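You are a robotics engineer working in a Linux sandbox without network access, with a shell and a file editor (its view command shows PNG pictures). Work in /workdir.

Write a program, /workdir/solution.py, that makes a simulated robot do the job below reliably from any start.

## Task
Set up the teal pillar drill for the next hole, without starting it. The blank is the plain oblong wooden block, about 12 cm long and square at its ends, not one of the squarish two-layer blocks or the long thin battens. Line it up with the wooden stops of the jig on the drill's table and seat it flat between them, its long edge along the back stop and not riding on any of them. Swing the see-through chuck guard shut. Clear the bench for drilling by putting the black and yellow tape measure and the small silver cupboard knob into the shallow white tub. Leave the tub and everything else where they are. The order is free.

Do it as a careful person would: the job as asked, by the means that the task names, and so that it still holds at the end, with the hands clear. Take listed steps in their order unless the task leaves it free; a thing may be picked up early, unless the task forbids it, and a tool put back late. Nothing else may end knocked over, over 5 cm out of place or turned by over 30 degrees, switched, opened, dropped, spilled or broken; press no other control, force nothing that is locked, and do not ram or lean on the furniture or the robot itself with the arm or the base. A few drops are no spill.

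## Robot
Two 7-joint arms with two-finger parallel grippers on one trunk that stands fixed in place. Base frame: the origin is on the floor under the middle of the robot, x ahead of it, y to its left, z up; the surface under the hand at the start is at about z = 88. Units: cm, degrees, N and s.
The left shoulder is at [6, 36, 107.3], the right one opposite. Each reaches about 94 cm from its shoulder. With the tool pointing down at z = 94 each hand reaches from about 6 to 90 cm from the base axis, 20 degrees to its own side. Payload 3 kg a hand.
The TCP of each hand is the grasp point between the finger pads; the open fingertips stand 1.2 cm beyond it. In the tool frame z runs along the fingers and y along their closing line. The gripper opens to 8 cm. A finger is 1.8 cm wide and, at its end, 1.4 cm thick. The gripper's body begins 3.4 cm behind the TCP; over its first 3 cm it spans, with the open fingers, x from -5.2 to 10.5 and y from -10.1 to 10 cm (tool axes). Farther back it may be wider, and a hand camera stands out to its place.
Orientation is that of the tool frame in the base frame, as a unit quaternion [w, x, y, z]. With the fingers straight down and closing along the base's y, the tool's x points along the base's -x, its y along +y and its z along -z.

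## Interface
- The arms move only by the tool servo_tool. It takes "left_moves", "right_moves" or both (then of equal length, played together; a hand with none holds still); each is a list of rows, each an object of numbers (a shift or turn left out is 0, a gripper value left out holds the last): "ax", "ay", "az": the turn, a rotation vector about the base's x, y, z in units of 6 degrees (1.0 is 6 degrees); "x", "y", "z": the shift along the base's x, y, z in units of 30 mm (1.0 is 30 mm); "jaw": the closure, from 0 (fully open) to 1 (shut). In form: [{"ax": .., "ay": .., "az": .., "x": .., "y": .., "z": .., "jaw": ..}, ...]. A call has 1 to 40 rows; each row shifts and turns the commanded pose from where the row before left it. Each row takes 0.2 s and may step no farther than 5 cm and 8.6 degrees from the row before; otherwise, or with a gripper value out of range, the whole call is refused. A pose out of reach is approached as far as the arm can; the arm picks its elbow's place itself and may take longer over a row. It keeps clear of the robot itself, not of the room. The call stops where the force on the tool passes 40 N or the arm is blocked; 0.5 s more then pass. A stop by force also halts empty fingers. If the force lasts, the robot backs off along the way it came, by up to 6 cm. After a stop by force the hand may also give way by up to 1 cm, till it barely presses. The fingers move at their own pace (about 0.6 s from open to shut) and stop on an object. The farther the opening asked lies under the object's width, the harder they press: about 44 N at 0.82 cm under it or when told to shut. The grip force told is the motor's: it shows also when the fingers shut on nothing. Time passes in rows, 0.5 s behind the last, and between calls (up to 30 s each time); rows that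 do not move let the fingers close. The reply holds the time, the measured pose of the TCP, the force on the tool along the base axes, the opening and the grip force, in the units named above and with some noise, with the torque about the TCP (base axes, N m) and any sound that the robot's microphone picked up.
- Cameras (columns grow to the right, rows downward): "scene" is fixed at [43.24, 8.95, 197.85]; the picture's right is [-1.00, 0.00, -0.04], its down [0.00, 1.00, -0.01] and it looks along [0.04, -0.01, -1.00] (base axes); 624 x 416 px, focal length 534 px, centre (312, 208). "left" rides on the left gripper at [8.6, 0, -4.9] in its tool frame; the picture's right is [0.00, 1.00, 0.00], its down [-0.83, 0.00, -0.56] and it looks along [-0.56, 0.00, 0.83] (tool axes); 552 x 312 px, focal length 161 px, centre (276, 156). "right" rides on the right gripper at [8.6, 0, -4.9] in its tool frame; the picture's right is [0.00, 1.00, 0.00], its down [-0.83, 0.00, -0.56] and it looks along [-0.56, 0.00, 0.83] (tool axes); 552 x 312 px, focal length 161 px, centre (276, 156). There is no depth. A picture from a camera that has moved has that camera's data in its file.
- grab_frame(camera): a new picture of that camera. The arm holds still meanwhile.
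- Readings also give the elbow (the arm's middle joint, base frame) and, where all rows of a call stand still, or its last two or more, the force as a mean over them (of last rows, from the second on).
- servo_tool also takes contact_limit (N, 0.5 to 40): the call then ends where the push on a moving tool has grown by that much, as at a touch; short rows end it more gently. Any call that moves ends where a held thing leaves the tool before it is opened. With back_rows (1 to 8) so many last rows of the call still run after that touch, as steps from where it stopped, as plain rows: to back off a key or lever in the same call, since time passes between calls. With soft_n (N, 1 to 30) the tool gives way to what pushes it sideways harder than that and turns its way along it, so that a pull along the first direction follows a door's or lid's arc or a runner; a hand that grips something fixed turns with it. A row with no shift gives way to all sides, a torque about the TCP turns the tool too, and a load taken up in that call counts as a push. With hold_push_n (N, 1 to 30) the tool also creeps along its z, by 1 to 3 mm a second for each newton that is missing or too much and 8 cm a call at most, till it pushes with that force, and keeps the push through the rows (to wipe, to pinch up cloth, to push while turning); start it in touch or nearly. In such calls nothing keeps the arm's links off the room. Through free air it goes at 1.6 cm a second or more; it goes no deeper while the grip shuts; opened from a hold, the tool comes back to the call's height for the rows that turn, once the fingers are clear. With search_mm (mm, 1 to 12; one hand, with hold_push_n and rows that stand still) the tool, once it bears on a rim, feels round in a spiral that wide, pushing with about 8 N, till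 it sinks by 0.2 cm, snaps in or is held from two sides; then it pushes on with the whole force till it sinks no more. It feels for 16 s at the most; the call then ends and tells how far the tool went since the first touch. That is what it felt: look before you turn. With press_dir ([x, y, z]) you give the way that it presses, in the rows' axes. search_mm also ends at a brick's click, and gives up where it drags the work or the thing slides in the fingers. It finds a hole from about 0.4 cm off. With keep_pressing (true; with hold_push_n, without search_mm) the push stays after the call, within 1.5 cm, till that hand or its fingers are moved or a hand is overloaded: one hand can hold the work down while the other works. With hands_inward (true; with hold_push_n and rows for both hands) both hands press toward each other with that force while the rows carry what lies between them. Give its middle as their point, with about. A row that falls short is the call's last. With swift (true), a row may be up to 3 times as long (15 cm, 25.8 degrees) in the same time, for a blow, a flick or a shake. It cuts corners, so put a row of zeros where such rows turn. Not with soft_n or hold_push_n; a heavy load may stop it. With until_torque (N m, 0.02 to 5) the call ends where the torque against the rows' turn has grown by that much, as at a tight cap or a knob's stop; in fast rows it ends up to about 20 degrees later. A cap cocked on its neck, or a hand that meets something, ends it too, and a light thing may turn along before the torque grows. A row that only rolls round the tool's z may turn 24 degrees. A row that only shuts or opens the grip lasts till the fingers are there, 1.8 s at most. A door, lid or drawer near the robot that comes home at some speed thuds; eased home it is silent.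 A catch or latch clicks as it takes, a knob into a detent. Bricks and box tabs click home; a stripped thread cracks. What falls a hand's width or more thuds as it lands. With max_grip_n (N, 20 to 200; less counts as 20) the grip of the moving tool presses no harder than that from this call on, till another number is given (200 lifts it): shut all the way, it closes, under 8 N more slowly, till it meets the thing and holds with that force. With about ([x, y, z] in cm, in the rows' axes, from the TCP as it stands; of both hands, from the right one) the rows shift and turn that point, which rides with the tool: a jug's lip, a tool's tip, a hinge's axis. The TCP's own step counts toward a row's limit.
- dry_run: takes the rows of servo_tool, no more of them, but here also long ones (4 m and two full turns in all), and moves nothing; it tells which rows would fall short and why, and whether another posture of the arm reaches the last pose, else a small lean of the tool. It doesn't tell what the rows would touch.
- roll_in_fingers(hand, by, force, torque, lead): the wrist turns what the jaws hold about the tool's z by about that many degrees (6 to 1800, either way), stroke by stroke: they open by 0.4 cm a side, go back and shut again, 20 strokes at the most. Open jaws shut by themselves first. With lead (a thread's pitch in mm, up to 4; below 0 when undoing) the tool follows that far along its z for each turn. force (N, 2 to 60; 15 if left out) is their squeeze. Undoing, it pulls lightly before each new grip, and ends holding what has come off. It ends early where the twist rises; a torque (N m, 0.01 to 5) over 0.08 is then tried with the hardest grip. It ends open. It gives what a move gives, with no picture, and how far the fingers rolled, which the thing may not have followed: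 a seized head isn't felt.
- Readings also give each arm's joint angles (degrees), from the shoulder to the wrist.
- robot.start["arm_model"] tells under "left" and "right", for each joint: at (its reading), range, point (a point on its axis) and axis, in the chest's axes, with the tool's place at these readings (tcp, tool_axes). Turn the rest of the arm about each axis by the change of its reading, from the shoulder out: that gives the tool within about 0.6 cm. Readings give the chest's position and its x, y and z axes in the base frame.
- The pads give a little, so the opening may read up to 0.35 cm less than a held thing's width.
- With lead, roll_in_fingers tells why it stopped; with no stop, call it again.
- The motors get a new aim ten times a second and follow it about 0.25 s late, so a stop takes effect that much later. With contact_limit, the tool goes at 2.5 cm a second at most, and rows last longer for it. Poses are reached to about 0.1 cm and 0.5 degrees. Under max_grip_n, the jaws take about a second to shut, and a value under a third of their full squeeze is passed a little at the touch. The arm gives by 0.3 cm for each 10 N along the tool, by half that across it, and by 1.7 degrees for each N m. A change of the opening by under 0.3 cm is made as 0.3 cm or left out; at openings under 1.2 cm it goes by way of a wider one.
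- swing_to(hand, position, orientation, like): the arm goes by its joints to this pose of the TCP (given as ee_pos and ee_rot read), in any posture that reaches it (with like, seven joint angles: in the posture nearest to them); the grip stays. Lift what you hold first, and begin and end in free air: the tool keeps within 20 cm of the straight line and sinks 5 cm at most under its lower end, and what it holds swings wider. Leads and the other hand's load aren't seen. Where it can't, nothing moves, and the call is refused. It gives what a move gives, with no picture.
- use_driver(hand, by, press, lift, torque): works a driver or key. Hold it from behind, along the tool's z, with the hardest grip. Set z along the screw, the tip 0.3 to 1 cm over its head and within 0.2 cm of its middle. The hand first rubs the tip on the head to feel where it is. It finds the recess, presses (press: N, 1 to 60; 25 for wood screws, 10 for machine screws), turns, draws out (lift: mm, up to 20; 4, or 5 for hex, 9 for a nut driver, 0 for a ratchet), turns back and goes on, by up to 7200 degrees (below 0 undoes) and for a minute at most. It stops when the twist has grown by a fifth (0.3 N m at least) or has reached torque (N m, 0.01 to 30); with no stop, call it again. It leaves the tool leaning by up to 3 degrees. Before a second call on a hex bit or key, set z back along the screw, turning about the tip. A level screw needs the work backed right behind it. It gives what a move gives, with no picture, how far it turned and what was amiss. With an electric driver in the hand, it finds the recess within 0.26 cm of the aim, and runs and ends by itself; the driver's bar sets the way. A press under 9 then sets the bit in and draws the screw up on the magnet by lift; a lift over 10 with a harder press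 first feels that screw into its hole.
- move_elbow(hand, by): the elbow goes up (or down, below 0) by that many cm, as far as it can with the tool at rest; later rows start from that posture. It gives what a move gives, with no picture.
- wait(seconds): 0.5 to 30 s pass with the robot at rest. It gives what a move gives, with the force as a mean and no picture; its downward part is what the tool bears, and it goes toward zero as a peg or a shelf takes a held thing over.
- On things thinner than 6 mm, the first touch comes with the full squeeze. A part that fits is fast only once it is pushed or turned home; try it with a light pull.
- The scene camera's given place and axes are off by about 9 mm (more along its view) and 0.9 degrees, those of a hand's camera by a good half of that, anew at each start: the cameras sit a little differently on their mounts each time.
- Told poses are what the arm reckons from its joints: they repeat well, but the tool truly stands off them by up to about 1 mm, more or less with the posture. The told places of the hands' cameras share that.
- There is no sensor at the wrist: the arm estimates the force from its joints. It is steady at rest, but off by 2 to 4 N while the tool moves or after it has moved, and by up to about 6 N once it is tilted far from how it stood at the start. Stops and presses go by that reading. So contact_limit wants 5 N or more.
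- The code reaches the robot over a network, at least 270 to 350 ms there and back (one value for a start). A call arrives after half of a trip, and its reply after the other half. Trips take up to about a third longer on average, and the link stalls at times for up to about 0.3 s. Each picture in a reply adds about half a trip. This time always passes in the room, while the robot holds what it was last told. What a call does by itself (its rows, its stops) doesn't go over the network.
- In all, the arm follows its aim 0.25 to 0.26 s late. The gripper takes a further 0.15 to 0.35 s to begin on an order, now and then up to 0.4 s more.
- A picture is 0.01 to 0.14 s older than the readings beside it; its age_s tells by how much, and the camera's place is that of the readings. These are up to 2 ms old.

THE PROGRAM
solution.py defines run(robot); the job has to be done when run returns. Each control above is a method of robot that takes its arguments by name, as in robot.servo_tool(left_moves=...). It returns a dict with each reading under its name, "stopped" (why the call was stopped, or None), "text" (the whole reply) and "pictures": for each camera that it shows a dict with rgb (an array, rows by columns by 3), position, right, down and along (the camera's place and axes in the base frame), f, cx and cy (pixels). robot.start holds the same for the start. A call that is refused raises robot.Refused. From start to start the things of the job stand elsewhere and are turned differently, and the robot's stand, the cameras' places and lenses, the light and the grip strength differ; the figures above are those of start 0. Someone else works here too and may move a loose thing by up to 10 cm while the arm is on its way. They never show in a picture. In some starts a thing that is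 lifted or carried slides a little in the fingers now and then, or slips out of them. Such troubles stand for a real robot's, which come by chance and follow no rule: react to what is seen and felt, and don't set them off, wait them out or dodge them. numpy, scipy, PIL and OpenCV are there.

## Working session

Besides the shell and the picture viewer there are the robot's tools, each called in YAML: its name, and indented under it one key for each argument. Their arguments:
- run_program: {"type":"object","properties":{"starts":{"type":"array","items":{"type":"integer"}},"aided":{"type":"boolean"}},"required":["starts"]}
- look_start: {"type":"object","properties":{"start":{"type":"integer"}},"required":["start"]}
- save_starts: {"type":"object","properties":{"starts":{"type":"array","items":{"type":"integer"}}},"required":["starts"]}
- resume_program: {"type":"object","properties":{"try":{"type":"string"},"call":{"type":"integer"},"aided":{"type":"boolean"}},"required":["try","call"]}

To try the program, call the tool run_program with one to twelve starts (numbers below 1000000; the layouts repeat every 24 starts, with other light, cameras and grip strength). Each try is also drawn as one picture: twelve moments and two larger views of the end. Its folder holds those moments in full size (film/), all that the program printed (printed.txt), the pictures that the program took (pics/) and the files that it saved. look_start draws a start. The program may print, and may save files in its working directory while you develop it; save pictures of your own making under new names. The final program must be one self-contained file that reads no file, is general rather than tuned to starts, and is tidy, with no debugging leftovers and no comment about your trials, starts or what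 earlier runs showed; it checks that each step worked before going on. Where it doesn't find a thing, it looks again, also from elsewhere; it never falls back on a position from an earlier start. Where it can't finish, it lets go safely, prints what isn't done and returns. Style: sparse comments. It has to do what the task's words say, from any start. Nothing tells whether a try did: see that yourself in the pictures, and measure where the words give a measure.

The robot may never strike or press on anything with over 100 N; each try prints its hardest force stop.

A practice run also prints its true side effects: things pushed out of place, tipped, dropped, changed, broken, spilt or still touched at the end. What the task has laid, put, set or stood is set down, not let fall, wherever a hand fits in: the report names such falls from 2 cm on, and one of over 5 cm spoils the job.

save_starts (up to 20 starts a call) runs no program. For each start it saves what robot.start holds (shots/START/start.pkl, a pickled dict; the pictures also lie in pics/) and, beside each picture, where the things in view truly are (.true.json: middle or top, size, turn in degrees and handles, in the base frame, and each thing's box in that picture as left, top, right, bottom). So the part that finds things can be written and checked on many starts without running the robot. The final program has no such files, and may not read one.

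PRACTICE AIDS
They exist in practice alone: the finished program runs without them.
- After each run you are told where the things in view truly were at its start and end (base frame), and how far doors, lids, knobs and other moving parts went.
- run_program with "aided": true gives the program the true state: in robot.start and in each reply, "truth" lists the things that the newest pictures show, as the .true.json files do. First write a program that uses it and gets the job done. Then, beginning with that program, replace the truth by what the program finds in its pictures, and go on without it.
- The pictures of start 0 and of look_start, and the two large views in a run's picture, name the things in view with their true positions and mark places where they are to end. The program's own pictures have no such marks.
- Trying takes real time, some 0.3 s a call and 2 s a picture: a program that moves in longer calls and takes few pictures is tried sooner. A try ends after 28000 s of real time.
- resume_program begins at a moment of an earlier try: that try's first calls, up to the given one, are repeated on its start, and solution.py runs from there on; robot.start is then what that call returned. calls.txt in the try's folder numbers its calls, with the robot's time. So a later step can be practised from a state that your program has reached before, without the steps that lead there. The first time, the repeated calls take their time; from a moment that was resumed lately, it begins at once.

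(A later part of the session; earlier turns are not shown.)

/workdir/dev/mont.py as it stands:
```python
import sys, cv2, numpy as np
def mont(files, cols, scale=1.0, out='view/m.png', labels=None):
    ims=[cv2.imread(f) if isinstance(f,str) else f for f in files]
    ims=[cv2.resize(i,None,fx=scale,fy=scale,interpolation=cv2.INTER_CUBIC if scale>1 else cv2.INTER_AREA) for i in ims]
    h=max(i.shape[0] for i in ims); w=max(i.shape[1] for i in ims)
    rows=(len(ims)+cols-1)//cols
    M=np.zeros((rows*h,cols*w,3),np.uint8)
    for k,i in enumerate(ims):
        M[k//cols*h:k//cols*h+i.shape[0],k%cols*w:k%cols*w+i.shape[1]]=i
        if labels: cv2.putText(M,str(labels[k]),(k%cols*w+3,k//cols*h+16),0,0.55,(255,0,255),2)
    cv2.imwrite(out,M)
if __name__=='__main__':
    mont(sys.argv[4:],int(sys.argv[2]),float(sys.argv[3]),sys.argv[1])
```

View /workdir/view/m.png

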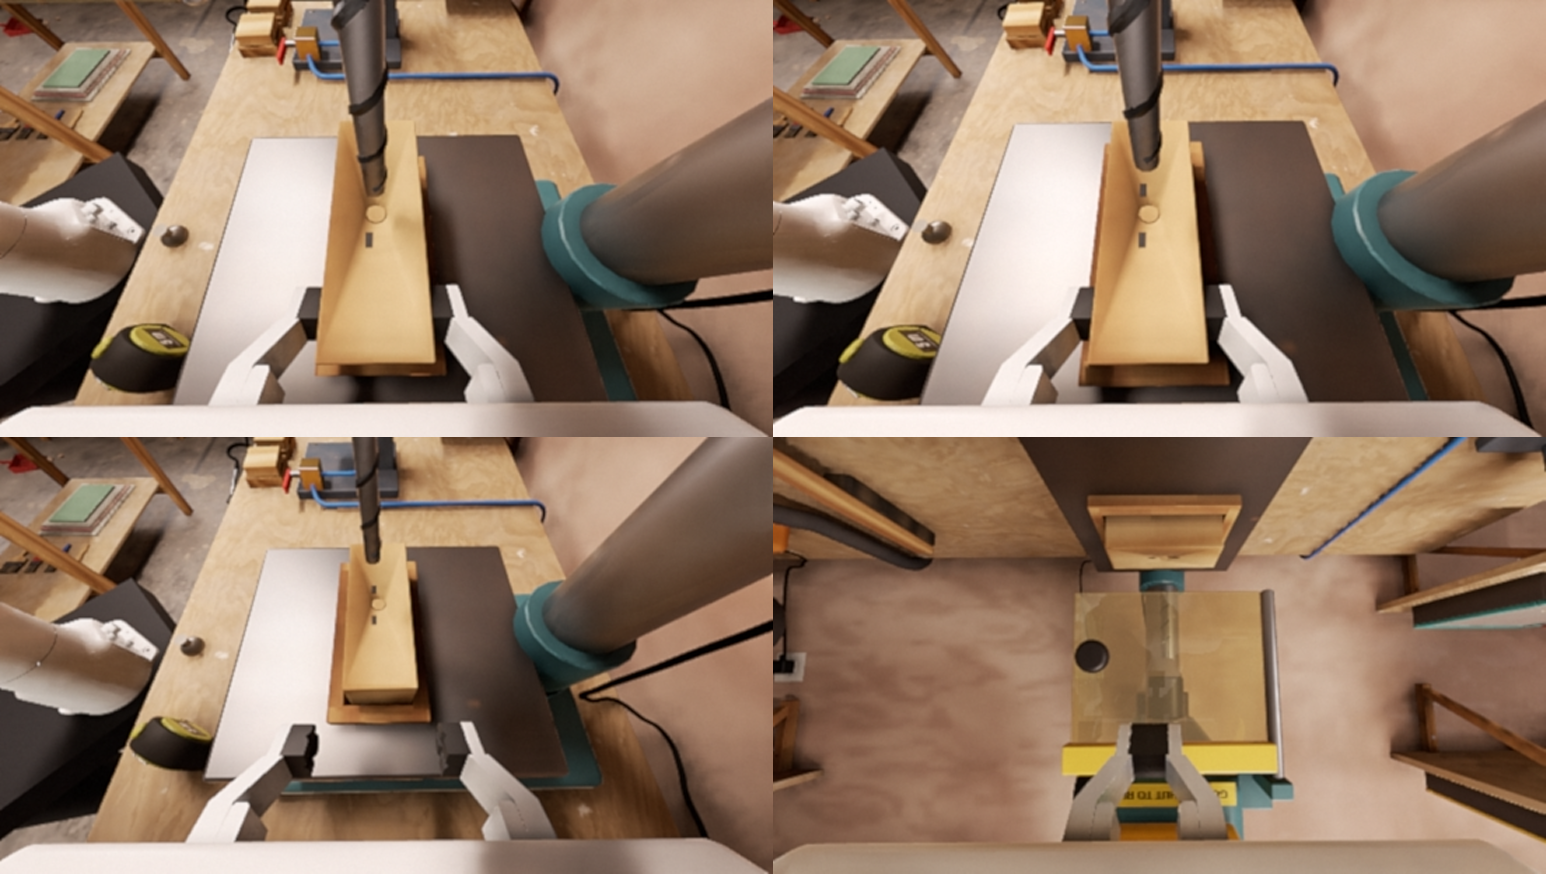

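run_program:
  starts: [112,113,114,115,116,117,118,119,120,121,122,123]
  aided: false

```text
start 112: the program ran to its end; ended at 407 s after 156 calls; force stops 0; side effects: none; picture: runs/024_start112/film.png
truly, at the start (base frame, cm): fixing block middle [60.7, 10.0, 90.2], turned 10.0 degrees; drill jig top [81.0, 20.0, 102.0], turned -90.0 degrees; chuck guard middle [65.0, 26.6, 120.4], turned to 90.0 degrees (shut 0.0, open 100.0); tape measure middle [56.4, 16.7, 91.3], turned 173.0 degrees; shallow white tub middle [58.9, -18.7, 90.8], turned 145.0 degrees; cupboard knob middle [50.8, 25.0, 89.3], turned -79.0 degrees; drill start button middle [71.9, 22.2, 133.2], slid to -0.0 (shut 0.0, open 0.4); drill stop button middle [71.9, 17.8, 133.2], slid to -0.0 (shut 0.0, open 0.4); drill quill middle [81.0, 20.0, 128.3], slid to -0.0 (shut 0.0, open 6.5); drill chuck middle [81.0, 20.0, 120.4], turned to 0.0 degrees (shut 0.0, open 360.0); drill feed lever middle [81.2, 9.7, 138.2], turned to -0.0 degrees (shut 0.0, open 95.0)
truly, at the end (base frame, cm): fixing block middle [81.2, 20.1, 104.2], turned -90.0 degrees; drill jig top [81.0, 20.0, 102.0], turned -90.0 degrees; chuck guard middle [74.5, 18.7, 120.4], turned to 0.0 degrees (shut 0.0, open 100.0); tape measure middle [57.3, -17.9, 91.7], turned -160.0 degrees; shallow white tub middle [58.9, -18.7, 90.8], turned 144.0 degrees; cupboard knob middle [62.2, -19.9, 89.7], turned -88.0 degrees
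truly, parts that move: chuck guard turns from 0 (shut) to 100 (open) degrees: 90 at the start, 0 to 90 on the way, 0 at the end; drill start button slides from 0 (shut) to 4 (open) mm: -0 at the start, -0 to -0 on the way, -0 at the end; drill stop button slides from 0 (shut) to 4 (open) mm: -0 at the start, -0 to -0 on the way, -0 at the end; drill quill slides from 0 (shut) to 65 (open) mm: -0 at the start, -0 to -0 on the way, -0 at the end; drill chuck turns from 0 (shut) to 360 (open) degrees: 0 at the start, 0 to 0 on the way, 0 at the end; drill feed lever turns from 0 (shut) to 95 (open) degrees: -0 at the start, -0 to -0 on the way, -0 at the end; sanding disc turns from 0 (shut) to 360 (open) degrees: -0 at the start, -0 to -0 on the way, -0 at the end; air clamp valve turns from 0 (shut) to 90 (open) degrees: -0 at the start, -0 to -0 on the way, -0 at the end
Setback: the blank slipped out of the fingers
Setback: the blank slipped out of the fingers
The drill is set up.

start 113: the program ran to its end; ended at 511 s after 207 calls; force stops 0; side effects: none; picture: runs/024_start113/film.png
truly, at the start (base frame, cm): fixing block middle [83.8, -15.3, 90.2], turned -97.0 degrees; drill jig top [86.0, 15.0, 102.0], turned -90.0 degrees; chuck guard middle [70.0, 21.6, 120.4], turned to 90.0 degrees (shut 0.0, open 100.0); tape measure middle [65.0, 13.1, 91.3], turned 180.0 degrees; shallow white tub middle [66.5, -28.6, 90.8], turned 96.0 degrees; cupboard knob middle [63.0, 18.3, 89.3], turned -174.0 degrees; drill start button middle [76.9, 17.2, 133.2], slid to -0.0 (shut 0.0, open 0.4); drill stop button middle [76.9, 12.8, 133.2], slid to -0.0 (shut 0.0, open 0.4)
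truly, at the end (base frame, cm): fixing block middle [86.2, 15.0, 104.2], turned 90.0 degrees; drill jig top [86.0, 15.0, 102.0], turned -90.0 degrees; chuck guard middle [79.5, 13.7, 120.4], turned to 0.0 degrees (shut 0.0, open 100.0); tape measure middle [66.6, -30.3, 91.7], turned 180.0 degrees; shallow white tub middle [66.5, -28.6, 90.8], turned 96.0 degrees; cupboard knob middle [65.9, -25.0, 89.7], turned -175.0 degrees
truly, parts that move: chuck guard turns from 0 (shut) to 100 (open) degrees: 90 at the start, 0 to 90 on the way, 0 at the end; drill start button slides from 0 (shut) to 4 (open) mm: -0 at the start, -0 to -0 on the way, -0 at the end; drill stop button slides from 0 (shut) to 4 (open) mm: -0 at the start, -0 to -0 on the way, -0 at the end; drill feed lever turns from 0 (shut) to 95 (open) degrees: -0 at the start, -0 to -0 on the way, -0 at the end; drill chuck turns from 0 (shut) to 360 (open) degrees: 0 at the start, 0 to 0 on the way, 0 at the end; drill quill slides from 0 (shut) to 65 (open) mm: -0 at the start, -0 to -0 on the way, -0 at the end; air clamp valve turns from 0 (shut) to 90 (open) degrees: -0 at the start, -0 to -0 on the way, -0 at the end; clamp ram slides from 0 (shut) to 70 (open) mm: -0 at the start, -0 to -0 on the way, -0 at the end
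Setback: the blank has shifted too far in the fingers
The drill is set up.

start 114: the program ran to its end; ended at 517 s after 220 calls; force stops 0; side effects: none; picture: runs/024_start114/film.png
truly, at the start (base frame, cm): fixing block middle [90.9, -0.1, 90.2], turned 171.0 degrees; drill jig top [91.0, 20.0, 102.0], turned -90.0 degrees; chuck guard middle [75.0, 26.6, 120.4], turned to 90.0 degrees (shut 0.0, open 100.0); tape measure middle [69.2, 13.1, 91.3], turned -74.0 degrees; shallow white tub middle [75.1, -25.9, 90.8], turned 114.0 degrees; cupboard knob middle [67.3, 22.7, 89.3], turned -53.0 degrees; drill start button middle [81.9, 22.2, 133.2], slid to -0.0 (shut 0.0, open 0.4); drill stop button middle [81.9, 17.8, 133.2], slid to -0.0 (shut 0.0, open 0.4)
truly, at the end (base frame, cm): fixing block middle [91.0, 19.9, 104.2], turned 92.0 degrees; drill jig top [91.0, 20.0, 102.0], turned -90.0 degrees; chuck guard middle [84.5, 18.7, 120.4], turned to 0.0 degrees (shut 0.0, open 100.0); tape measure middle [75.9, -28.1, 91.7], turned -20.0 degrees; shallow white tub middle [75.1, -25.9, 90.8], turned 114.0 degrees; cupboard knob middle [73.7, -23.4, 89.7], turned -53.0 degrees
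truly, parts that move: chuck guard turns from 0 (shut) to 100 (open) degrees: 90 at the start, 0 to 90 on the way, 0 at the end; drill start button slides from 0 (shut) to 4 (open) mm: -0 at the start, -0 to -0 on the way, -0 at the end; drill stop button slides from 0 (shut) to 4 (open) mm: -0 at the start, -0 to -0 on the way, -0 at the end; sanding disc turns from 0 (shut) to 360 (open) degrees: -0 at the start, -0 to -0 on the way, -0 at the end; drill chuck turns from 0 (shut) to 360 (open) degrees: 0 at the start, 0 to 0 on the way, 0 at the end; drill quill slides from 0 (shut) to 65 (open) mm: -0 at the start, -0 to -0 on the way, -0 at the end; drill feed lever turns from 0 (shut) to 95 (open) degrees: -0 at the start, -0 to -0 on the way, -0 at the end; air clamp valve turns from 0 (shut) to 90 (open) degrees: -0 at the start, -0 to -0 on the way, -0 at the end
Setback: the blank is not properly between the fingers
The drill is set up.

start 115: the program ran to its end; ended at 513 s after 208 calls; force stops 0; side effects: none; picture: runs/024_start115/film.png
truly, at the start (base frame, cm): fixing block middle [71.1, -7.5, 90.2], turned -49.0 degrees; drill jig top [81.0, 20.0, 102.0], turned -90.0 degrees; chuck guard middle [65.0, 26.7, 120.4], turned to 90.0 degrees (shut 0.0, open 100.0); tape measure middle [58.7, 9.7, 91.3], turned -10.0 degrees; shallow white tub middle [64.2, -26.5, 90.8], turned 142.0 degrees; cupboard knob middle [56.6, 23.8, 89.3], turned 25.0 degrees; drill start button middle [71.9, 22.2, 133.2], slid to -0.0 (shut 0.0, open 0.4); drill stop button middle [71.9, 17.8, 133.2], slid to -0.0 (shut 0.0, open 0.4); drill quill middle [81.0, 20.0, 128.3], slid to -0.0 (shut 0.0, open 6.5); drill feed lever middle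 [81.2, 9.8, 138.2], turned to -0.0 degrees (shut 0.0, open 95.0); drill chuck middle [81.0, 20.0, 120.4], turned to 0.0 degrees (shut 0.0, open 360.0)
truly, at the end (base frame, cm): fixing block middle [81.2, 20.0, 104.2], turned -90.0 degrees; drill jig top [81.0, 20.0, 102.0], turned -90.0 degrees; chuck guard middle [74.5, 18.8, 120.4], turned to 0.0 degrees (shut 0.0, open 100.0); tape measure middle [65.2, -29.0, 90.0], turned -57.0 degrees; shallow white tub middle [64.6, -26.8, 90.8], turned 142.0 degrees; cupboard knob middle [63.2, -22.3, 89.7], turned -11.0 degrees
truly, parts that move: chuck guard turns from 0 (shut) to 100 (open) degrees: 90 at the start, 0 to 90 on the way, 0 at the end; drill start button slides from 0 (shut) to 4 (open) mm: -0 at the start, -0 to -0 on the way, -0 at the end; drill stop button slides from 0 (shut) to 4 (open) mm: -0 at the start, -0 to -0 on the way, -0 at the end; drill quill slides from 0 (shut) to 65 (open) mm: -0 at the start, -0 to -0 on the way, -0 at the end; drill feed lever turns from 0 (shut) to 95 (open) degrees: -0 at the start, -0 to -0 on the way, -0 at the end; drill chuck turns from 0 (shut) to 360 (open) degrees: 0 at the start, 0 to 0 on the way, 0 at the end; sanding disc turns from 0 (shut) to 360 (open) degrees: -0 at the start, -0 to -0 on the way, -0 at the end; first block hole bottom slides from 0 (shut) to 24 (open) mm: 0 at the start, 0 to 0 on the way, 0 at the end
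Setback: the knob is not where it was
Setback: the knob slipped out of the fingers
Setback: the tape slipped out of the fingers
The drill is set up.

start 116: the program ran to its end; ended at 386 s after 149 calls; force stops 0; side effects: none; picture: runs/024_start116/film.png
truly, at the start (base frame, cm): fixing block middle [51.2, -20.2, 90.2], turned 21.0 degrees; drill jig top [76.0, 5.0, 102.0], turned -90.0 degrees; chuck guard middle [60.0, 11.6, 120.4], turned to 90.0 degrees (shut 0.0, open 100.0); tape measure middle [51.1, -4.7, 91.3], turned -95.0 degrees; shallow white tub middle [70.5, -30.5, 90.8], turned 136.0 degrees; cupboard knob middle [47.0, 7.2, 89.3], turned -24.0 degrees; drill start button middle [66.9, 7.2, 133.2], slid to -0.0 (shut 0.0, open 0.4); drill stop button middle [66.9, 2.8, 133.2], slid to -0.0 (shut 0.0, open 0.4); drill chuck middle [76.0, 5.0, 120.4], turned to 0.0 degrees (shut 0.0, open 360.0); drill feed lever middle [76.2, -5.3, 138.2], turned to -0.0 degrees (shut 0.0, open 95.0)
truly, at the end (base frame, cm): fixing block middle [76.0, 4.8, 104.2], turned 91.0 degrees; drill jig top [76.0, 5.0, 102.0], turned -90.0 degrees; chuck guard middle [69.5, 3.7, 120.4], turned to 0.0 degrees (shut 0.0, open 100.0); tape measure middle [72.5, -31.3, 91.7], turned -120.0 degrees; shallow white tub middle [70.5, -30.5, 90.8], turned 136.0 degrees; cupboard knob middle [68.6, -28.4, 89.7], turned -22.0 degrees
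truly, parts that move: chuck guard turns from 0 (shut) to 100 (open) degrees: 90 at the start, 0 to 90 on the way, 0 at the end; drill start button slides from 0 (shut) to 4 (open) mm: -0 at the start, -0 to -0 on the way, -0 at the end; drill stop button slides from 0 (shut) to 4 (open) mm: -0 at the start, -0 to -0 on the way, -0 at the end; drill chuck turns from 0 (shut) to 360 (open) degrees: 0 at the start, 0 to 0 on the way, 0 at the end; drill feed lever turns from 0 (shut) to 95 (open) degrees: -0 at the start, -0 to -0 on the way, -0 at the end; clamp ram slides from 0 (shut) to 70 (open) mm: -0 at the start, -0 to -0 on the way, -0 at the end; air clamp valve turns from 0 (shut) to 90 (open) degrees: -0 at the start, -0 to -0 on the way, -0 at the end; sanding disc turns from 0 (shut) to 360 (open) degrees: -0 at the start, -0 to -0 on the way, -0 at the end
Setback: the blank is not where it was
The drill is set up.

start 117: the program ran to its end; ended at 369 s after 145 calls; force stops 0; side effects: none; picture: runs/024_start117/film.png
truly, at the start (base frame, cm): fixing block middle [66.1, -7.1, 90.2], turned 21.0 degrees; drill jig top [86.0, 15.0, 102.0], turned -90.0 degrees; chuck guard middle [70.0, 21.6, 120.4], turned to 90.0 degrees (shut 0.0, open 100.0); tape measure middle [65.0, 9.0, 91.3], turned 180.0 degrees; shallow white tub middle [81.0, -21.2, 90.8], turned 175.0 degrees; cupboard knob middle [58.4, 11.6, 89.3], turned -178.0 degrees; drill start button middle [76.9, 17.2, 133.2], slid to -0.0 (shut 0.0, open 0.4); drill stop button middle [76.9, 12.8, 133.2], slid to -0.0 (shut 0.0, open 0.4); drill quill middle [86.0, 15.0, 128.3], slid to -0.0 (shut 0.0, open 6.5); drill feed lever middle [86.2, 4.7, 138.2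], turned to -0.0 degrees (shut 0.0, open 95.0)
truly, at the end (base frame, cm): fixing block middle [86.1, 15.0, 104.2], turned -90.0 degrees; drill jig top [86.0, 15.0, 102.0], turned -90.0 degrees; chuck guard middle [79.5, 13.7, 120.4], turned to 0.0 degrees (shut 0.0, open 100.0); tape measure middle [82.6, -22.8, 91.7], turned 180.0 degrees; shallow white tub middle [81.0, -21.2, 90.8], turned 175.0 degrees; cupboard knob middle [78.8, -19.1, 89.7], turned -171.0 degrees
truly, parts that move: chuck guard turns from 0 (shut) to 100 (open) degrees: 90 at the start, 0 to 90 on the way, 0 at the end; drill start button slides from 0 (shut) to 4 (open) mm: -0 at the start, -0 to -0 on the way, -0 at the end; drill stop button slides from 0 (shut) to 4 (open) mm: -0 at the start, -0 to -0 on the way, -0 at the end; drill quill slides from 0 (shut) to 65 (open) mm: -0 at the start, -0 to -0 on the way, -0 at the end; drill feed lever turns from 0 (shut) to 95 (open) degrees: -0 at the start, -0 to -0 on the way, -0 at the end; drill chuck turns from 0 (shut) to 360 (open) degrees: 0 at the start, 0 to 0 on the way, 0 at the end; first block hole bottom slides from 0 (shut) to 24 (open) mm: 0 at the start, 0 to 0 on the way, 0 at the end; air clamp valve turns from 0 (shut) to 90 (open) degrees: -0 at the start, -0 to -0 on the way, -0 at the end
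Setback: the knob slipped out of the fingers
The drill is set up.

start 118: the program ran to its end; ended at 408 s after 166 calls; force stops 0; side effects: none; picture: runs/024_start118/film.png
truly, at the start (base frame, cm): fixing block middle [76.8, -35.2, 90.2], turned 164.0 degrees; drill jig top [92.6, -21.9, 102.0], turned -135.0 degrees; chuck guard middle [86.0, -5.9, 120.4], turned to 90.0 degrees (shut 0.0, open 100.0); tape measure middle [75.3, -6.1, 91.3], turned -113.0 degrees; shallow white tub middle [54.9, -39.1, 90.8], turned 136.0 degrees; cupboard knob middle [75.2, 3.9, 89.3], turned 53.0 degrees; drill feed lever middle [85.5, -29.3, 138.2], turned to -0.0 degrees (shut 0.0, open 95.0); drill stop button middle [84.7, -17.1, 133.2], slid to -0.0 (shut 0.0, open 0.4)
truly, at the end (base frame, cm): fixing block middle [92.8, -22.0, 104.2], turned -135.0 degrees; drill jig top [92.6, -21.9, 102.0], turned -135.0 degrees; chuck guard middle [87.2, -18.2, 120.4], turned to 0.0 degrees (shut 0.0, open 100.0); tape measure middle [56.8, -40.5, 91.7], turned -120.0 degrees; shallow white tub middle [54.9, -39.1, 90.8], turned 137.0 degrees; cupboard knob middle [52.3, -38.4, 89.7], turned 48.0 degrees; sanding disc middle [32.1, -81.6, 108.0], turned to -0.0 degrees (shut 0.0, open 360.0)
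truly, parts that move: chuck guard turns from 0 (shut) to 100 (open) degrees: 90 at the start, 0 to 90 on the way, 0 at the end; drill feed lever turns from 0 (shut) to 95 (open) degrees: -0 at the start, -0 to -0 on the way, -0 at the end; drill stop button slides from 0 (shut) to 4 (open) mm: -0 at the start, -0 to -0 on the way, -0 at the end; sanding disc turns from 0 (shut) to 360 (open) degrees: -0 at the start, -0 to -0 on the way, -0 at the end; drill chuck turns from 0 (shut) to 360 (open) degrees: 0 at the start, 0 to 0 on the way, 0 at the end; drill start button slides from 0 (shut) to 4 (open) mm: -0 at the start, -0 to -0 on the way, -0 at the end; drill quill slides from 0 (shut) to 65 (open) mm: -0 at the start, -0 to -0 on the way, -0 at the end; first block hole bottom slides from 0 (shut) to 24 (open) mm: 0 at the start, 0 to 0 on the way, 0 at the end
Setback: the blank slipped out of the fingers
Setback: the right hand did not get through: stopped in row 4 (right hand): the force on the tool changed by as much as was asked; the commanded pose now lies on the row's line, as far along as the tool got
The drill is set up.

start 119: the program ran to its end; ended at 384 s after 159 calls; force stops 0; side effects: none; picture: runs/024_start119/film.png
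truly, at the start (base frame, cm): fixing block middle [56.7, -14.3, 90.2], turned -113.0 degrees; drill jig top [86.0, 15.0, 102.0], turned -90.0 degrees; chuck guard middle [70.0, 21.7, 120.4], turned to 90.0 degrees (shut 0.0, open 100.0); tape measure middle [69.1, -1.2, 91.3], turned -29.0 degrees; shallow white tub middle [87.1, -20.1, 90.8], turned -150.0 degrees; cupboard knob middle [63.3, 12.7, 89.3], turned -164.0 degrees; drill start button middle [76.9, 17.2, 133.2], slid to -0.0 (shut 0.0, open 0.4); drill stop button middle [76.9, 12.8, 133.2], slid to -0.0 (shut 0.0, open 0.4); drill quill middle [86.0, 15.0, 128.3], slid to -0.0 (shut 0.0, open 6.5); drill chuck middle [86.0, 15.0, 120.4], turned to 0.0 degrees (shut 0.0, open 360.0); drill feed lever middle [86.2, 4.8, 138.2], turned to -0.0 degrees (shut 0.0, open 95.0)
truly, at the end (base frame, cm): fixing block middle [85.9, 15.0, 104.2], turned -90.0 degrees; drill jig top [86.0, 15.0, 102.0], turned -90.0 degrees; chuck guard middle [79.5, 13.8, 120.4], turned to 0.0 degrees (shut 0.0, open 100.0); tape measure middle [89.3, -21.2, 91.7], turned 19.0 degrees; shallow white tub middle [87.1, -20.1, 90.8], turned -150.0 degrees; cupboard knob middle [84.6, -19.0, 89.7], turned -163.0 degrees
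truly, parts that move: chuck guard turns from 0 (shut) to 100 (open) degrees: 90 at the start, 0 to 90 on the way, 0 at the end; drill start button slides from 0 (shut) to 4 (open) mm: -0 at the start, -0 to -0 on the way, -0 at the end; drill stop button slides from 0 (shut) to 4 (open) mm: -0 at the start, -0 to -0 on the way, -0 at the end; drill quill slides from 0 (shut) to 65 (open) mm: -0 at the start, -0 to -0 on the way, -0 at the end; drill chuck turns from 0 (shut) to 360 (open) degrees: 0 at the start, 0 to 0 on the way, 0 at the end; drill feed lever turns from 0 (shut) to 95 (open) degrees: -0 at the start, -0 to -0 on the way, -0 at the end; clamp ram slides from 0 (shut) to 70 (open) mm: -0 at the start, -0 to -0 on the way, -0 at the end; air clamp valve turns from 0 (shut) to 90 (open) degrees: -0 at the start, -0 to -0 on the way, -0 at the end
The drill is set up.

start 120: the program ran to its end; ended at 414 s after 170 calls; force stops 0; side effects: none; picture: runs/024_start120/film.png
truly, at the start (base frame, cm): fixing block middle [56.3, -2.2, 90.2], turned 45.0 degrees; drill jig top [76.0, 15.0, 102.0], turned -90.0 degrees; chuck guard middle [60.0, 21.7, 120.4], turned to 90.0 degrees (shut 0.0, open 100.0); tape measure middle [53.6, 11.9, 91.3], turned -70.0 degrees; shallow white tub middle [59.6, -22.1, 90.8], turned -9.0 degrees; cupboard knob middle [50.3, 26.1, 89.3], turned 32.0 degrees; drill start button middle [66.9, 17.2, 133.2], slid to -0.0 (shut 0.0, open 0.4); drill stop button middle [66.9, 12.8, 133.2], slid to -0.0 (shut 0.0, open 0.4); drill quill middle [76.0, 15.0, 128.3], slid to -0.0 (shut 0.0, open 6.5); drill speed dial middle [82.0, 22.7, 133.5], turned to 0.0 degrees (shut 0.0, open 90.0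); drill chuck middle [76.0, 15.0, 120.4], turned to 0.0 degrees (shut 0.0, open 360.0)
truly, at the end (base frame, cm): fixing block middle [76.1, 15.0, 104.2], turned 90.0 degrees; drill jig top [76.0, 15.0, 102.0], turned -90.0 degrees; chuck guard middle [69.5, 13.8, 120.4], turned to 0.0 degrees (shut 0.0, open 100.0); tape measure middle [59.0, -20.5, 91.7], turned -120.0 degrees; shallow white tub middle [59.6, -22.1, 90.8], turned -9.0 degrees; cupboard knob middle [62.5, -24.5, 89.7], turned 28.0 degrees
truly, parts that move: chuck guard turns from 0 (shut) to 100 (open) degrees: 90 at the start, 0 to 90 on the way, 0 at the end; drill start button slides from 0 (shut) to 4 (open) mm: -0 at the start, -0 to -0 on the way, -0 at the end; drill stop button slides from 0 (shut) to 4 (open) mm: -0 at the start, -0 to -0 on the way, -0 at the end; drill quill slides from 0 (shut) to 65 (open) mm: -0 at the start, -0 to -0 on the way, -0 at the end; drill speed dial turns from 0 (shut) to 90 (open) degrees: 0 at the start, 0 to 0 on the way, 0 at the end; drill chuck turns from 0 (shut) to 360 (open) degrees: 0 at the start, 0 to 0 on the way, 0 at the end; clamp ram slides from 0 (shut) to 70 (open) mm: -0 at the start, -0 to -0 on the way, -0 at the end; sanding disc turns from 0 (shut) to 360 (open) degrees: -0 at the start, -0 to -0 on the way, -0 at the end
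Setback: the knob slipped out of the fingers
The drill is set up.

start 121: the program ran to its end; ended at 352 s after 144 calls; force stops 0; side effects: none; picture: runs/024_start121/film.png
truly, at the start (base frame, cm): fixing block middle [77.1, -15.9, 90.2], turned -80.0 degrees; drill jig top [81.0, 10.0, 102.0], turned -90.0 degrees; chuck guard middle [65.0, 16.6, 120.4], turned to 90.0 degrees (shut 0.0, open 100.0); tape measure middle [57.3, -0.2, 91.3], turned 23.0 degrees; shallow white tub middle [59.3, -28.0, 90.8], turned -7.0 degrees; cupboard knob middle [55.5, 15.7, 89.3], turned -114.0 degrees; drill start button middle [71.9, 12.2, 133.2], slid to -0.0 (shut 0.0, open 0.4); drill stop button middle [71.9, 7.8, 133.2], slid to -0.0 (shut 0.0, open 0.4); drill quill middle [81.0, 10.0, 128.3], slid to -0.0 (shut 0.0, open 6.5); drill feed lever middle [81.2, -0.3, 138.2], turned to -0.0 degrees (shut 0.0, open 95.0); drill chuck middle [81.0, 10.0, 120.4], turned to 0.0 degrees (shut 0.0, open 360.0)
truly, at the end (base frame, cm): fixing block middle [81.1, 9.8, 104.2], turned -90.0 degrees; drill jig top [81.0, 10.0, 102.0], turned -90.0 degrees; chuck guard middle [74.5, 8.7, 120.4], turned to 0.0 degrees (shut 0.0, open 100.0); tape measure middle [57.7, -27.9, 91.7], turned 40.0 degrees; shallow white tub middle [59.3, -28.0, 90.8], turned -7.0 degrees; cupboard knob middle [63.1, -28.1, 89.7], turned -113.0 degrees
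truly, parts that move: chuck guard turns from 0 (shut) to 100 (open) degrees: 90 at the start, 0 to 90 on the way, 0 at the end; drill start button slides from 0 (shut) to 4 (open) mm: -0 at the start, -0 to -0 on the way, -0 at the end; drill stop button slides from 0 (shut) to 4 (open) mm: -0 at the start, -0 to -0 on the way, -0 at the end; drill quill slides from 0 (shut) to 65 (open) mm: -0 at the start, -0 to -0 on the way, -0 at the end; drill feed lever turns from 0 (shut) to 95 (open) degrees: -0 at the start, -0 to -0 on the way, -0 at the end; drill chuck turns from 0 (shut) to 360 (open) degrees: 0 at the start, 0 to 0 on the way, 0 at the end; clamp ram slides from 0 (shut) to 70 (open) mm: -0 at the start, -0 to -0 on the way, -0 at the end; air clamp valve turns from 0 (shut) to 90 (open) degrees: -0 at the start, -0 to -0 on the way, -0 at the end
The drill is set up.

start 122: the program ran to its end; ended at 319 s after 138 calls; force stops 0; side effects: none; picture: runs/024_start122/film.png
truly, at the start (base frame, cm): fixing block middle [56.2, 52.1, 90.2], turned -165.0 degrees; drill jig top [50.2, 78.5, 102.0], turned -45.0 degrees; chuck guard middle [34.1, 71.9, 120.4], turned to 90.0 degrees (shut 0.0, open 100.0); tape measure middle [40.4, 60.7, 91.3], turned -159.0 degrees; shallow white tub middle [70.0, 45.3, 90.8], turned -130.0 degrees; cupboard knob middle [32.5, 62.0, 89.3], turned -96.0 degrees; drill stop button middle [45.3, 70.5, 133.2], slid to -0.0 (shut 0.0, open 0.4); drill start button middle [42.2, 73.6, 133.2], slid to -0.0 (shut 0.0, open 0.4); drill quill middle [50.2, 78.5, 128.3], slid to -0.0 (shut 0.0, open 6.5)
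truly, at the end (base frame, cm): fixing block middle [50.4, 78.6, 104.2], turned 135.0 degrees; chuck guard middle [46.5, 73.0, 120.4], turned to 0.0 degrees (shut 0.0, open 100.0); tape measure middle [71.2, 46.9, 91.7], turned 140.0 degrees; shallow white tub middle [70.0, 45.3, 90.8], turned -130.0 degrees; cupboard knob middle [67.0, 44.1, 89.7], turned -94.0 degrees; drill stop button middle [45.3, 70.5, 133.2], slid to -0.0 (shut 0.0, open 0.4); drill start button middle [42.2, 73.6, 133.2], slid to -0.0 (shut 0.0, open 0.4)
truly, parts that move: chuck guard turns from 0 (shut) to 100 (open) degrees: 90 at the start, 0 to 90 on the way, 0 at the end; drill stop button slides from 0 (shut) to 4 (open) mm: -0 at the start, -0 to -0 on the way, -0 at the end; drill start button slides from 0 (shut) to 4 (open) mm: -0 at the start, -0 to -0 on the way, -0 at the end; drill quill slides from 0 (shut) to 65 (open) mm: -0 at the start, -0 to -0 on the way, -0 at the end; drill chuck turns from 0 (shut) to 360 (open) degrees: 0 at the start, 0 to 0 on the way, 0 at the end; first block hole bottom slides from 0 (shut) to 24 (open) mm: 0 at the start, 0 to 0 on the way, 0 at the end; air clamp valve turns from 0 (shut) to 90 (open) degrees: -0 at the start, -0 to -0 on the way, -0 at the end; drill feed lever turns from 0 (shut) to 95 (open) degrees: -0 at the start, -0 to -0 on the way, -0 at the end
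Setback: the blank is not where it was
The drill is set up.

start 123: the program ran to its end; ended at 328 s after 140 calls; force stops 0; side effects: none; picture: runs/024_start123/film.png
truly, at the start (base frame, cm): fixing block middle [59.2, -17.3, 90.2], turned -11.0 degrees; drill jig top [92.6, -21.9, 102.0], turned -135.0 degrees; chuck guard middle [86.0, -5.9, 120.4], turned to 90.0 degrees (shut 0.0, open 100.0); tape measure middle [67.9, -11.6, 91.3], turned 3.0 degrees; shallow white tub middle [74.0, -49.5, 90.8], turned 129.0 degrees; cupboard knob middle [71.5, 0.6, 89.3], turned -180.0 degrees; drill feed lever middle [85.5, -29.3, 138.2], turned to -0.0 degrees (shut 0.0, open 95.0); drill stop button middle [84.7, -17.1, 133.2], slid to -0.0 (shut 0.0, open 0.4)
truly, at the end (base frame, cm): fixing block middle [92.6, -22.2, 104.2], turned 45.0 degrees; drill jig top [92.6, -21.9, 102.0], turned -135.0 degrees; chuck guard middle [87.2, -18.2, 120.4], turned to 0.0 degrees (shut 0.0, open 100.0); tape measure middle [73.9, -51.2, 91.7], turned 0.0 degrees; shallow white tub middle [74.0, -49.5, 90.8], turned 129.0 degrees; cupboard knob middle [73.7, -46.3, 89.7], turned 179.0 degrees; sanding disc middle [32.1, -81.6, 108.0], turned to -0.0 degrees (shut 0.0, open 360.0)
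truly, parts that move: chuck guard turns from 0 (shut) to 100 (open) degrees: 90 at the start, 0 to 90 on the way, 0 at the end; drill feed lever turns from 0 (shut) to 95 (open) degrees: -0 at the start, -0 to -0 on the way, -0 at the end; drill stop button slides from 0 (shut) to 4 (open) mm: -0 at the start, -0 to -0 on the way, -0 at the end; sanding disc turns from 0 (shut) to 360 (open) degrees: -0 at the start, -0 to -0 on the way, -0 at the end; drill chuck turns from 0 (shut) to 360 (open) degrees: 0 at the start, 0 to 0 on the way, 0 at the end; drill start button slides from 0 (shut) to 4 (open) mm: -0 at the start, -0 to -0 on the way, -0 at the end; drill quill slides from 0 (shut) to 65 (open) mm: -0 at the start, -0 to -0 on the way, -0 at the end; first block hole bottom slides from 0 (shut) to 24 (open) mm: 0 at the start, 0 to 0 on the way, 0 at the end
The drill is set up.
```

View /workdir/runs/024_start115/film.png

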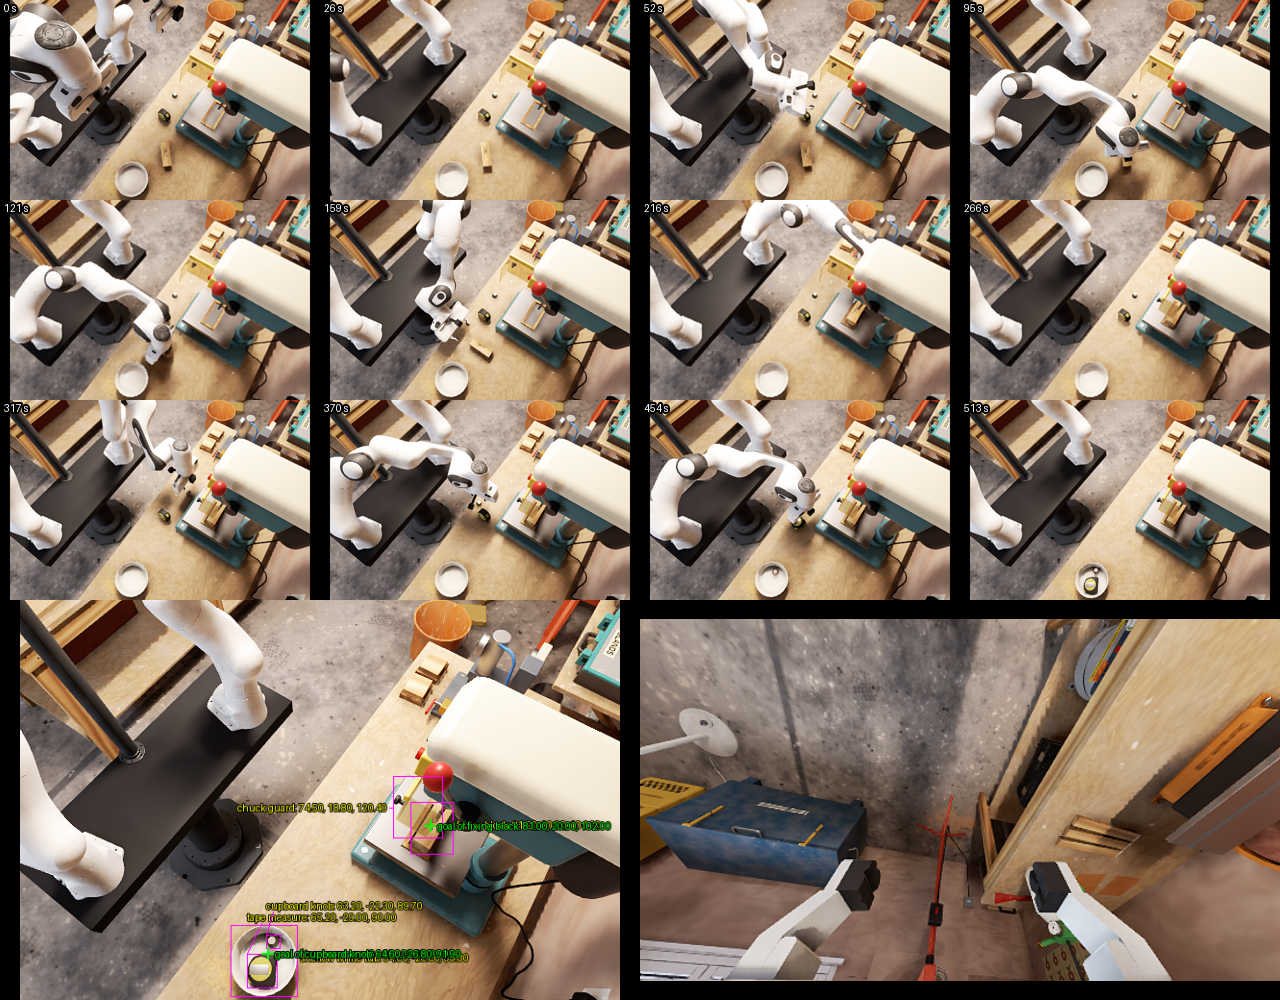

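```bash
cd /workdir; for s in 114 115 118; do echo == $s; ls runs/024_start$s/pics | grep png | tr '\n' ' '; echo; done; cut -c1-110 runs/024_start115/calls.txt | tail -75; grep -c slipped runs/02[34]_*/printed.txt | grep -v ":0"
```

```text
== 114
000_left.png 000_right.png 000_scene.png 009_scene.png 014_right.png 015_scene.png 027_left.png 028_scene.png 037_left.png 038_scene.png 042_left.png 049_left.png 050_scene.png 056_left.png 061_left.png 062_scene.png 065_left.png 090_left.png 093_left.png 095_left.png 098_left.png 102_left.png 124_left.png 125_scene.png 134_left.png 135_scene.png 143_left.png 144_scene.png 152_left.png 153_scene.png 156_left.png 163_left.png 164_scene.png 172_left.png 173_scene.png 176_left.png 185_left.png 186_scene.png 191_left.png 201_right.png 202_scene.png 205_right.png 212_right.png 213_scene.png 218_right.png 224_right.png 225_scene.png 228_right.png 240_right.png 241_scene.png 246_right.png 250_scene.png 
== 115
000_left.png 000_right.png 000_scene.png 009_scene.png 014_right.png 015_scene.png 028_left.png 029_scene.png 042_right.png 043_scene.png 047_right.png 054_right.png 055_scene.png 061_right.png 075_left.png 076_scene.png 079_left.png 102_left.png 105_left.png 107_left.png 111_left.png 115_left.png 124_left.png 125_scene.png 134_right.png 135_scene.png 138_right.png 140_right.png 141_scene.png 150_left.png 151_scene.png 154_left.png 161_left.png 162_scene.png 170_right.png 171_scene.png 174_right.png 191_right.png 192_scene.png 197_right.png 202_right.png 203_scene.png 206_right.png 211_right.png 212_scene.png 215_right.png 216_scene.png 219_right.png 226_right.png 227_scene.png 232_right.png 236_scene.png 
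== 118
000_left.png 000_right.png 000_scene.png 009_scene.png 014_right.png 015_scene.png 026_left.png 027_scene.png 043_right.png 044_scene.png 048_right.png 057_right.png 058_scene.png 067_right.png 068_scene.png 071_right.png 084_right.png 087_right.png 089_right.png 093_right.png 097_right.png 114_left.png 115_scene.png 126_right.png 127_scene.png 130_right.png 136_right.png 137_scene.png 141_right.png 142_scene.png 145_right.png 157_right.png 158_scene.png 163_right.png 170_right.png 171_scene.png 174_right.png 185_right.png 186_scene.png 191_right.png 196_scene.png 
134 336.7 s servo_tool
135 339.8 s swing_to
136 340.2 s grab_frame
137 340.8 s grab_frame
138 356.8 s swing_to
139 359.4 s swing_to
140 362.0 s swing_to
141 363.9 s swing_to
142 366.6 s swing_to
143 368.7 s swing_to
144 369.0 s grab_frame
145 369.6 s grab_frame
146 373.2 s servo_tool
147 376.0 s servo_tool
148 376.4 s grab_frame
149 378.4 s servo_tool
150 381.0 s servo_tool
151 382.9 s servo_tool
152 385.0 s servo_tool
153 388.2 s swing_to
154 389.5 s swing_to
155 390.7 s swing_to
156 391.9 s swing_to
157 393.3 s swing_to
158 394.5 s swing_to
159 395.9 s swing_to
160 397.0 s swing_to
161 398.2 s swing_to
162 399.4 s swing_to
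163 400.8 s swing_to
164 401.2 s grab_frame
165 401.7 s grab_frame
166 406.6 s servo_tool
167 410.1 s servo_tool
168 411.9 s servo_tool
169 414.2 s servo_tool
170 414.6 s grab_frame
171 431.9 s servo_tool
172 434.6 s swing_to
173 437.4 s swing_to
174 437.8 s grab_frame
175 438.3 s grab_frame
176 441.0 s servo_tool
177 443.6 s servo_tool
178 444.0 s grab_frame
179 446.0 s servo_tool
180 448.7 s servo_tool
181 450.6 s servo_tool
182 453.1 s servo_tool
183 453.5 s grab_frame
184 454.1 s grab_frame
185 469.5 s servo_tool
186 470.9 s swing_to
187 471.3 s grab_frame
188 471.8 s grab_frame
189 474.8 s servo_tool
190 477.4 s servo_tool
191 477.8 s grab_frame
192 479.7 s servo_tool
193 482.4 s servo_tool
194 484.8 s servo_tool
195 486.8 s servo_tool
196 489.0 s swing_to
197 491.0 s swing_to
198 491.3 s grab_frame
199 491.8 s grab_frame
200 496.6 s servo_tool
201 499.9 s servo_tool
202 501.7 s servo_tool
203 504.1 s servo_tool
204 504.5 s grab_frame
205 507.3 s swing_to
206 509.3 s swing_to
207 512.1 s swing_to
208 512.5 s grab_frame
runs/023_start103/printed.txt:1
runs/023_start109/printed.txt:2
runs/024_start112/printed.txt:2
runs/024_start115/printed.txt:2
runs/024_start117/printed.txt:1
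runs/024_start118/printed.txt:1
runs/024_start120/printed.txt:1
```

```bash
cd /workdir && P=runs/024_start115/pics; Q=runs/024_start118/pics; python dev/mont.py view/m.png 3 0.95 $P/206_right.png $P/211_right.png $P/219_right.png $P/226_right.png $P/232_right.png $Q/130_right.png $Q/071_right.png $Q/057_right.png $Q/048_right.png $Q/136_right.png $Q/141_right.png $Q/145_right.png; sed -n 112,136p runs/024_start118/calls.txt | tr '\n' ';'
```

```text
112 279.0 s grab_frame;113 293.7 s swing_to;114 295.9 s swing_to;115 296.3 s grab_frame;116 296.8 s grab_frame;117 299.9 s servo_tool;118 302.5 s servo_tool;119 302.9 s grab_frame;120 305.0 s servo_tool;121 307.8 s servo_tool;122 310.1 s servo_tool;123 312.2 s servo_tool;124 314.9 s swing_to;125 316.1 s swing_to;126 317.8 s swing_to;127 319.4 s swing_to;128 321.1 s swing_to;129 322.5 s swing_to;130 323.0 s grab_frame;131 323.6 s grab_frame;132 328.5 s servo_tool;133 331.7 s servo_tool;134 333.6 s servo_tool;135 335.9 s servo_tool;136 336.2 s grab_frame;
```

View /workdir/view/m.png

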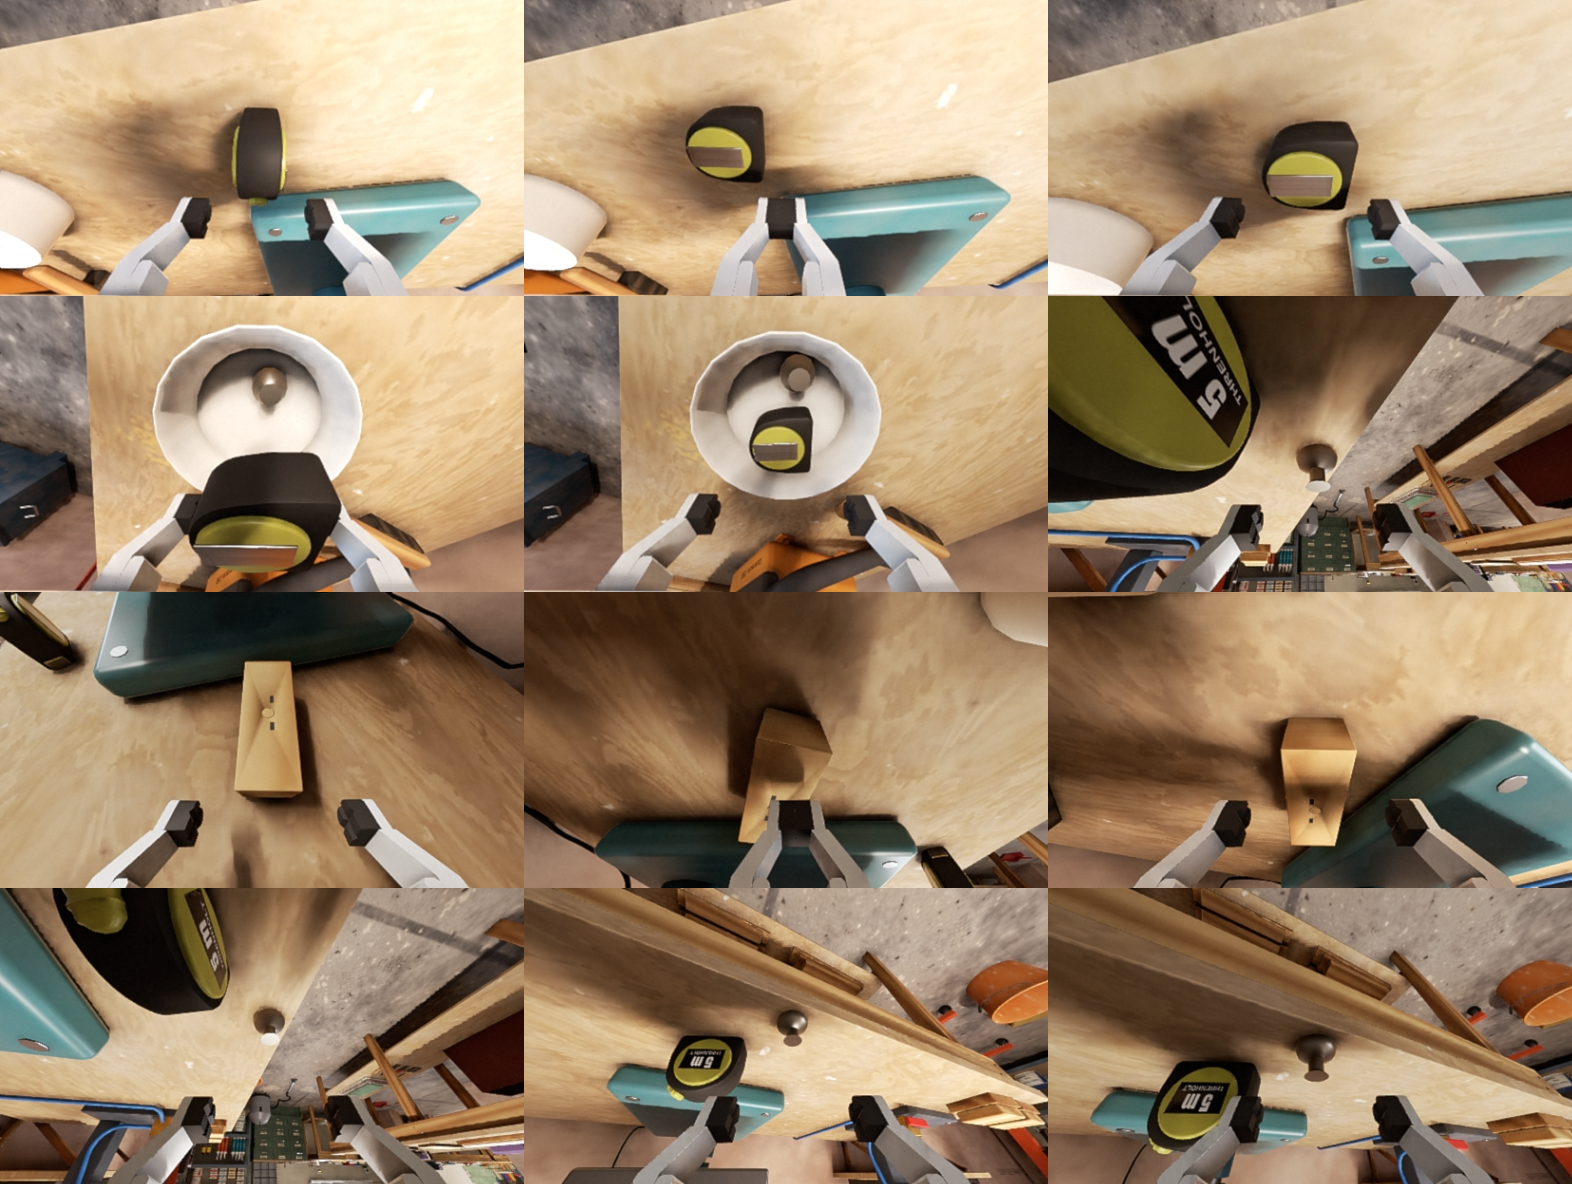

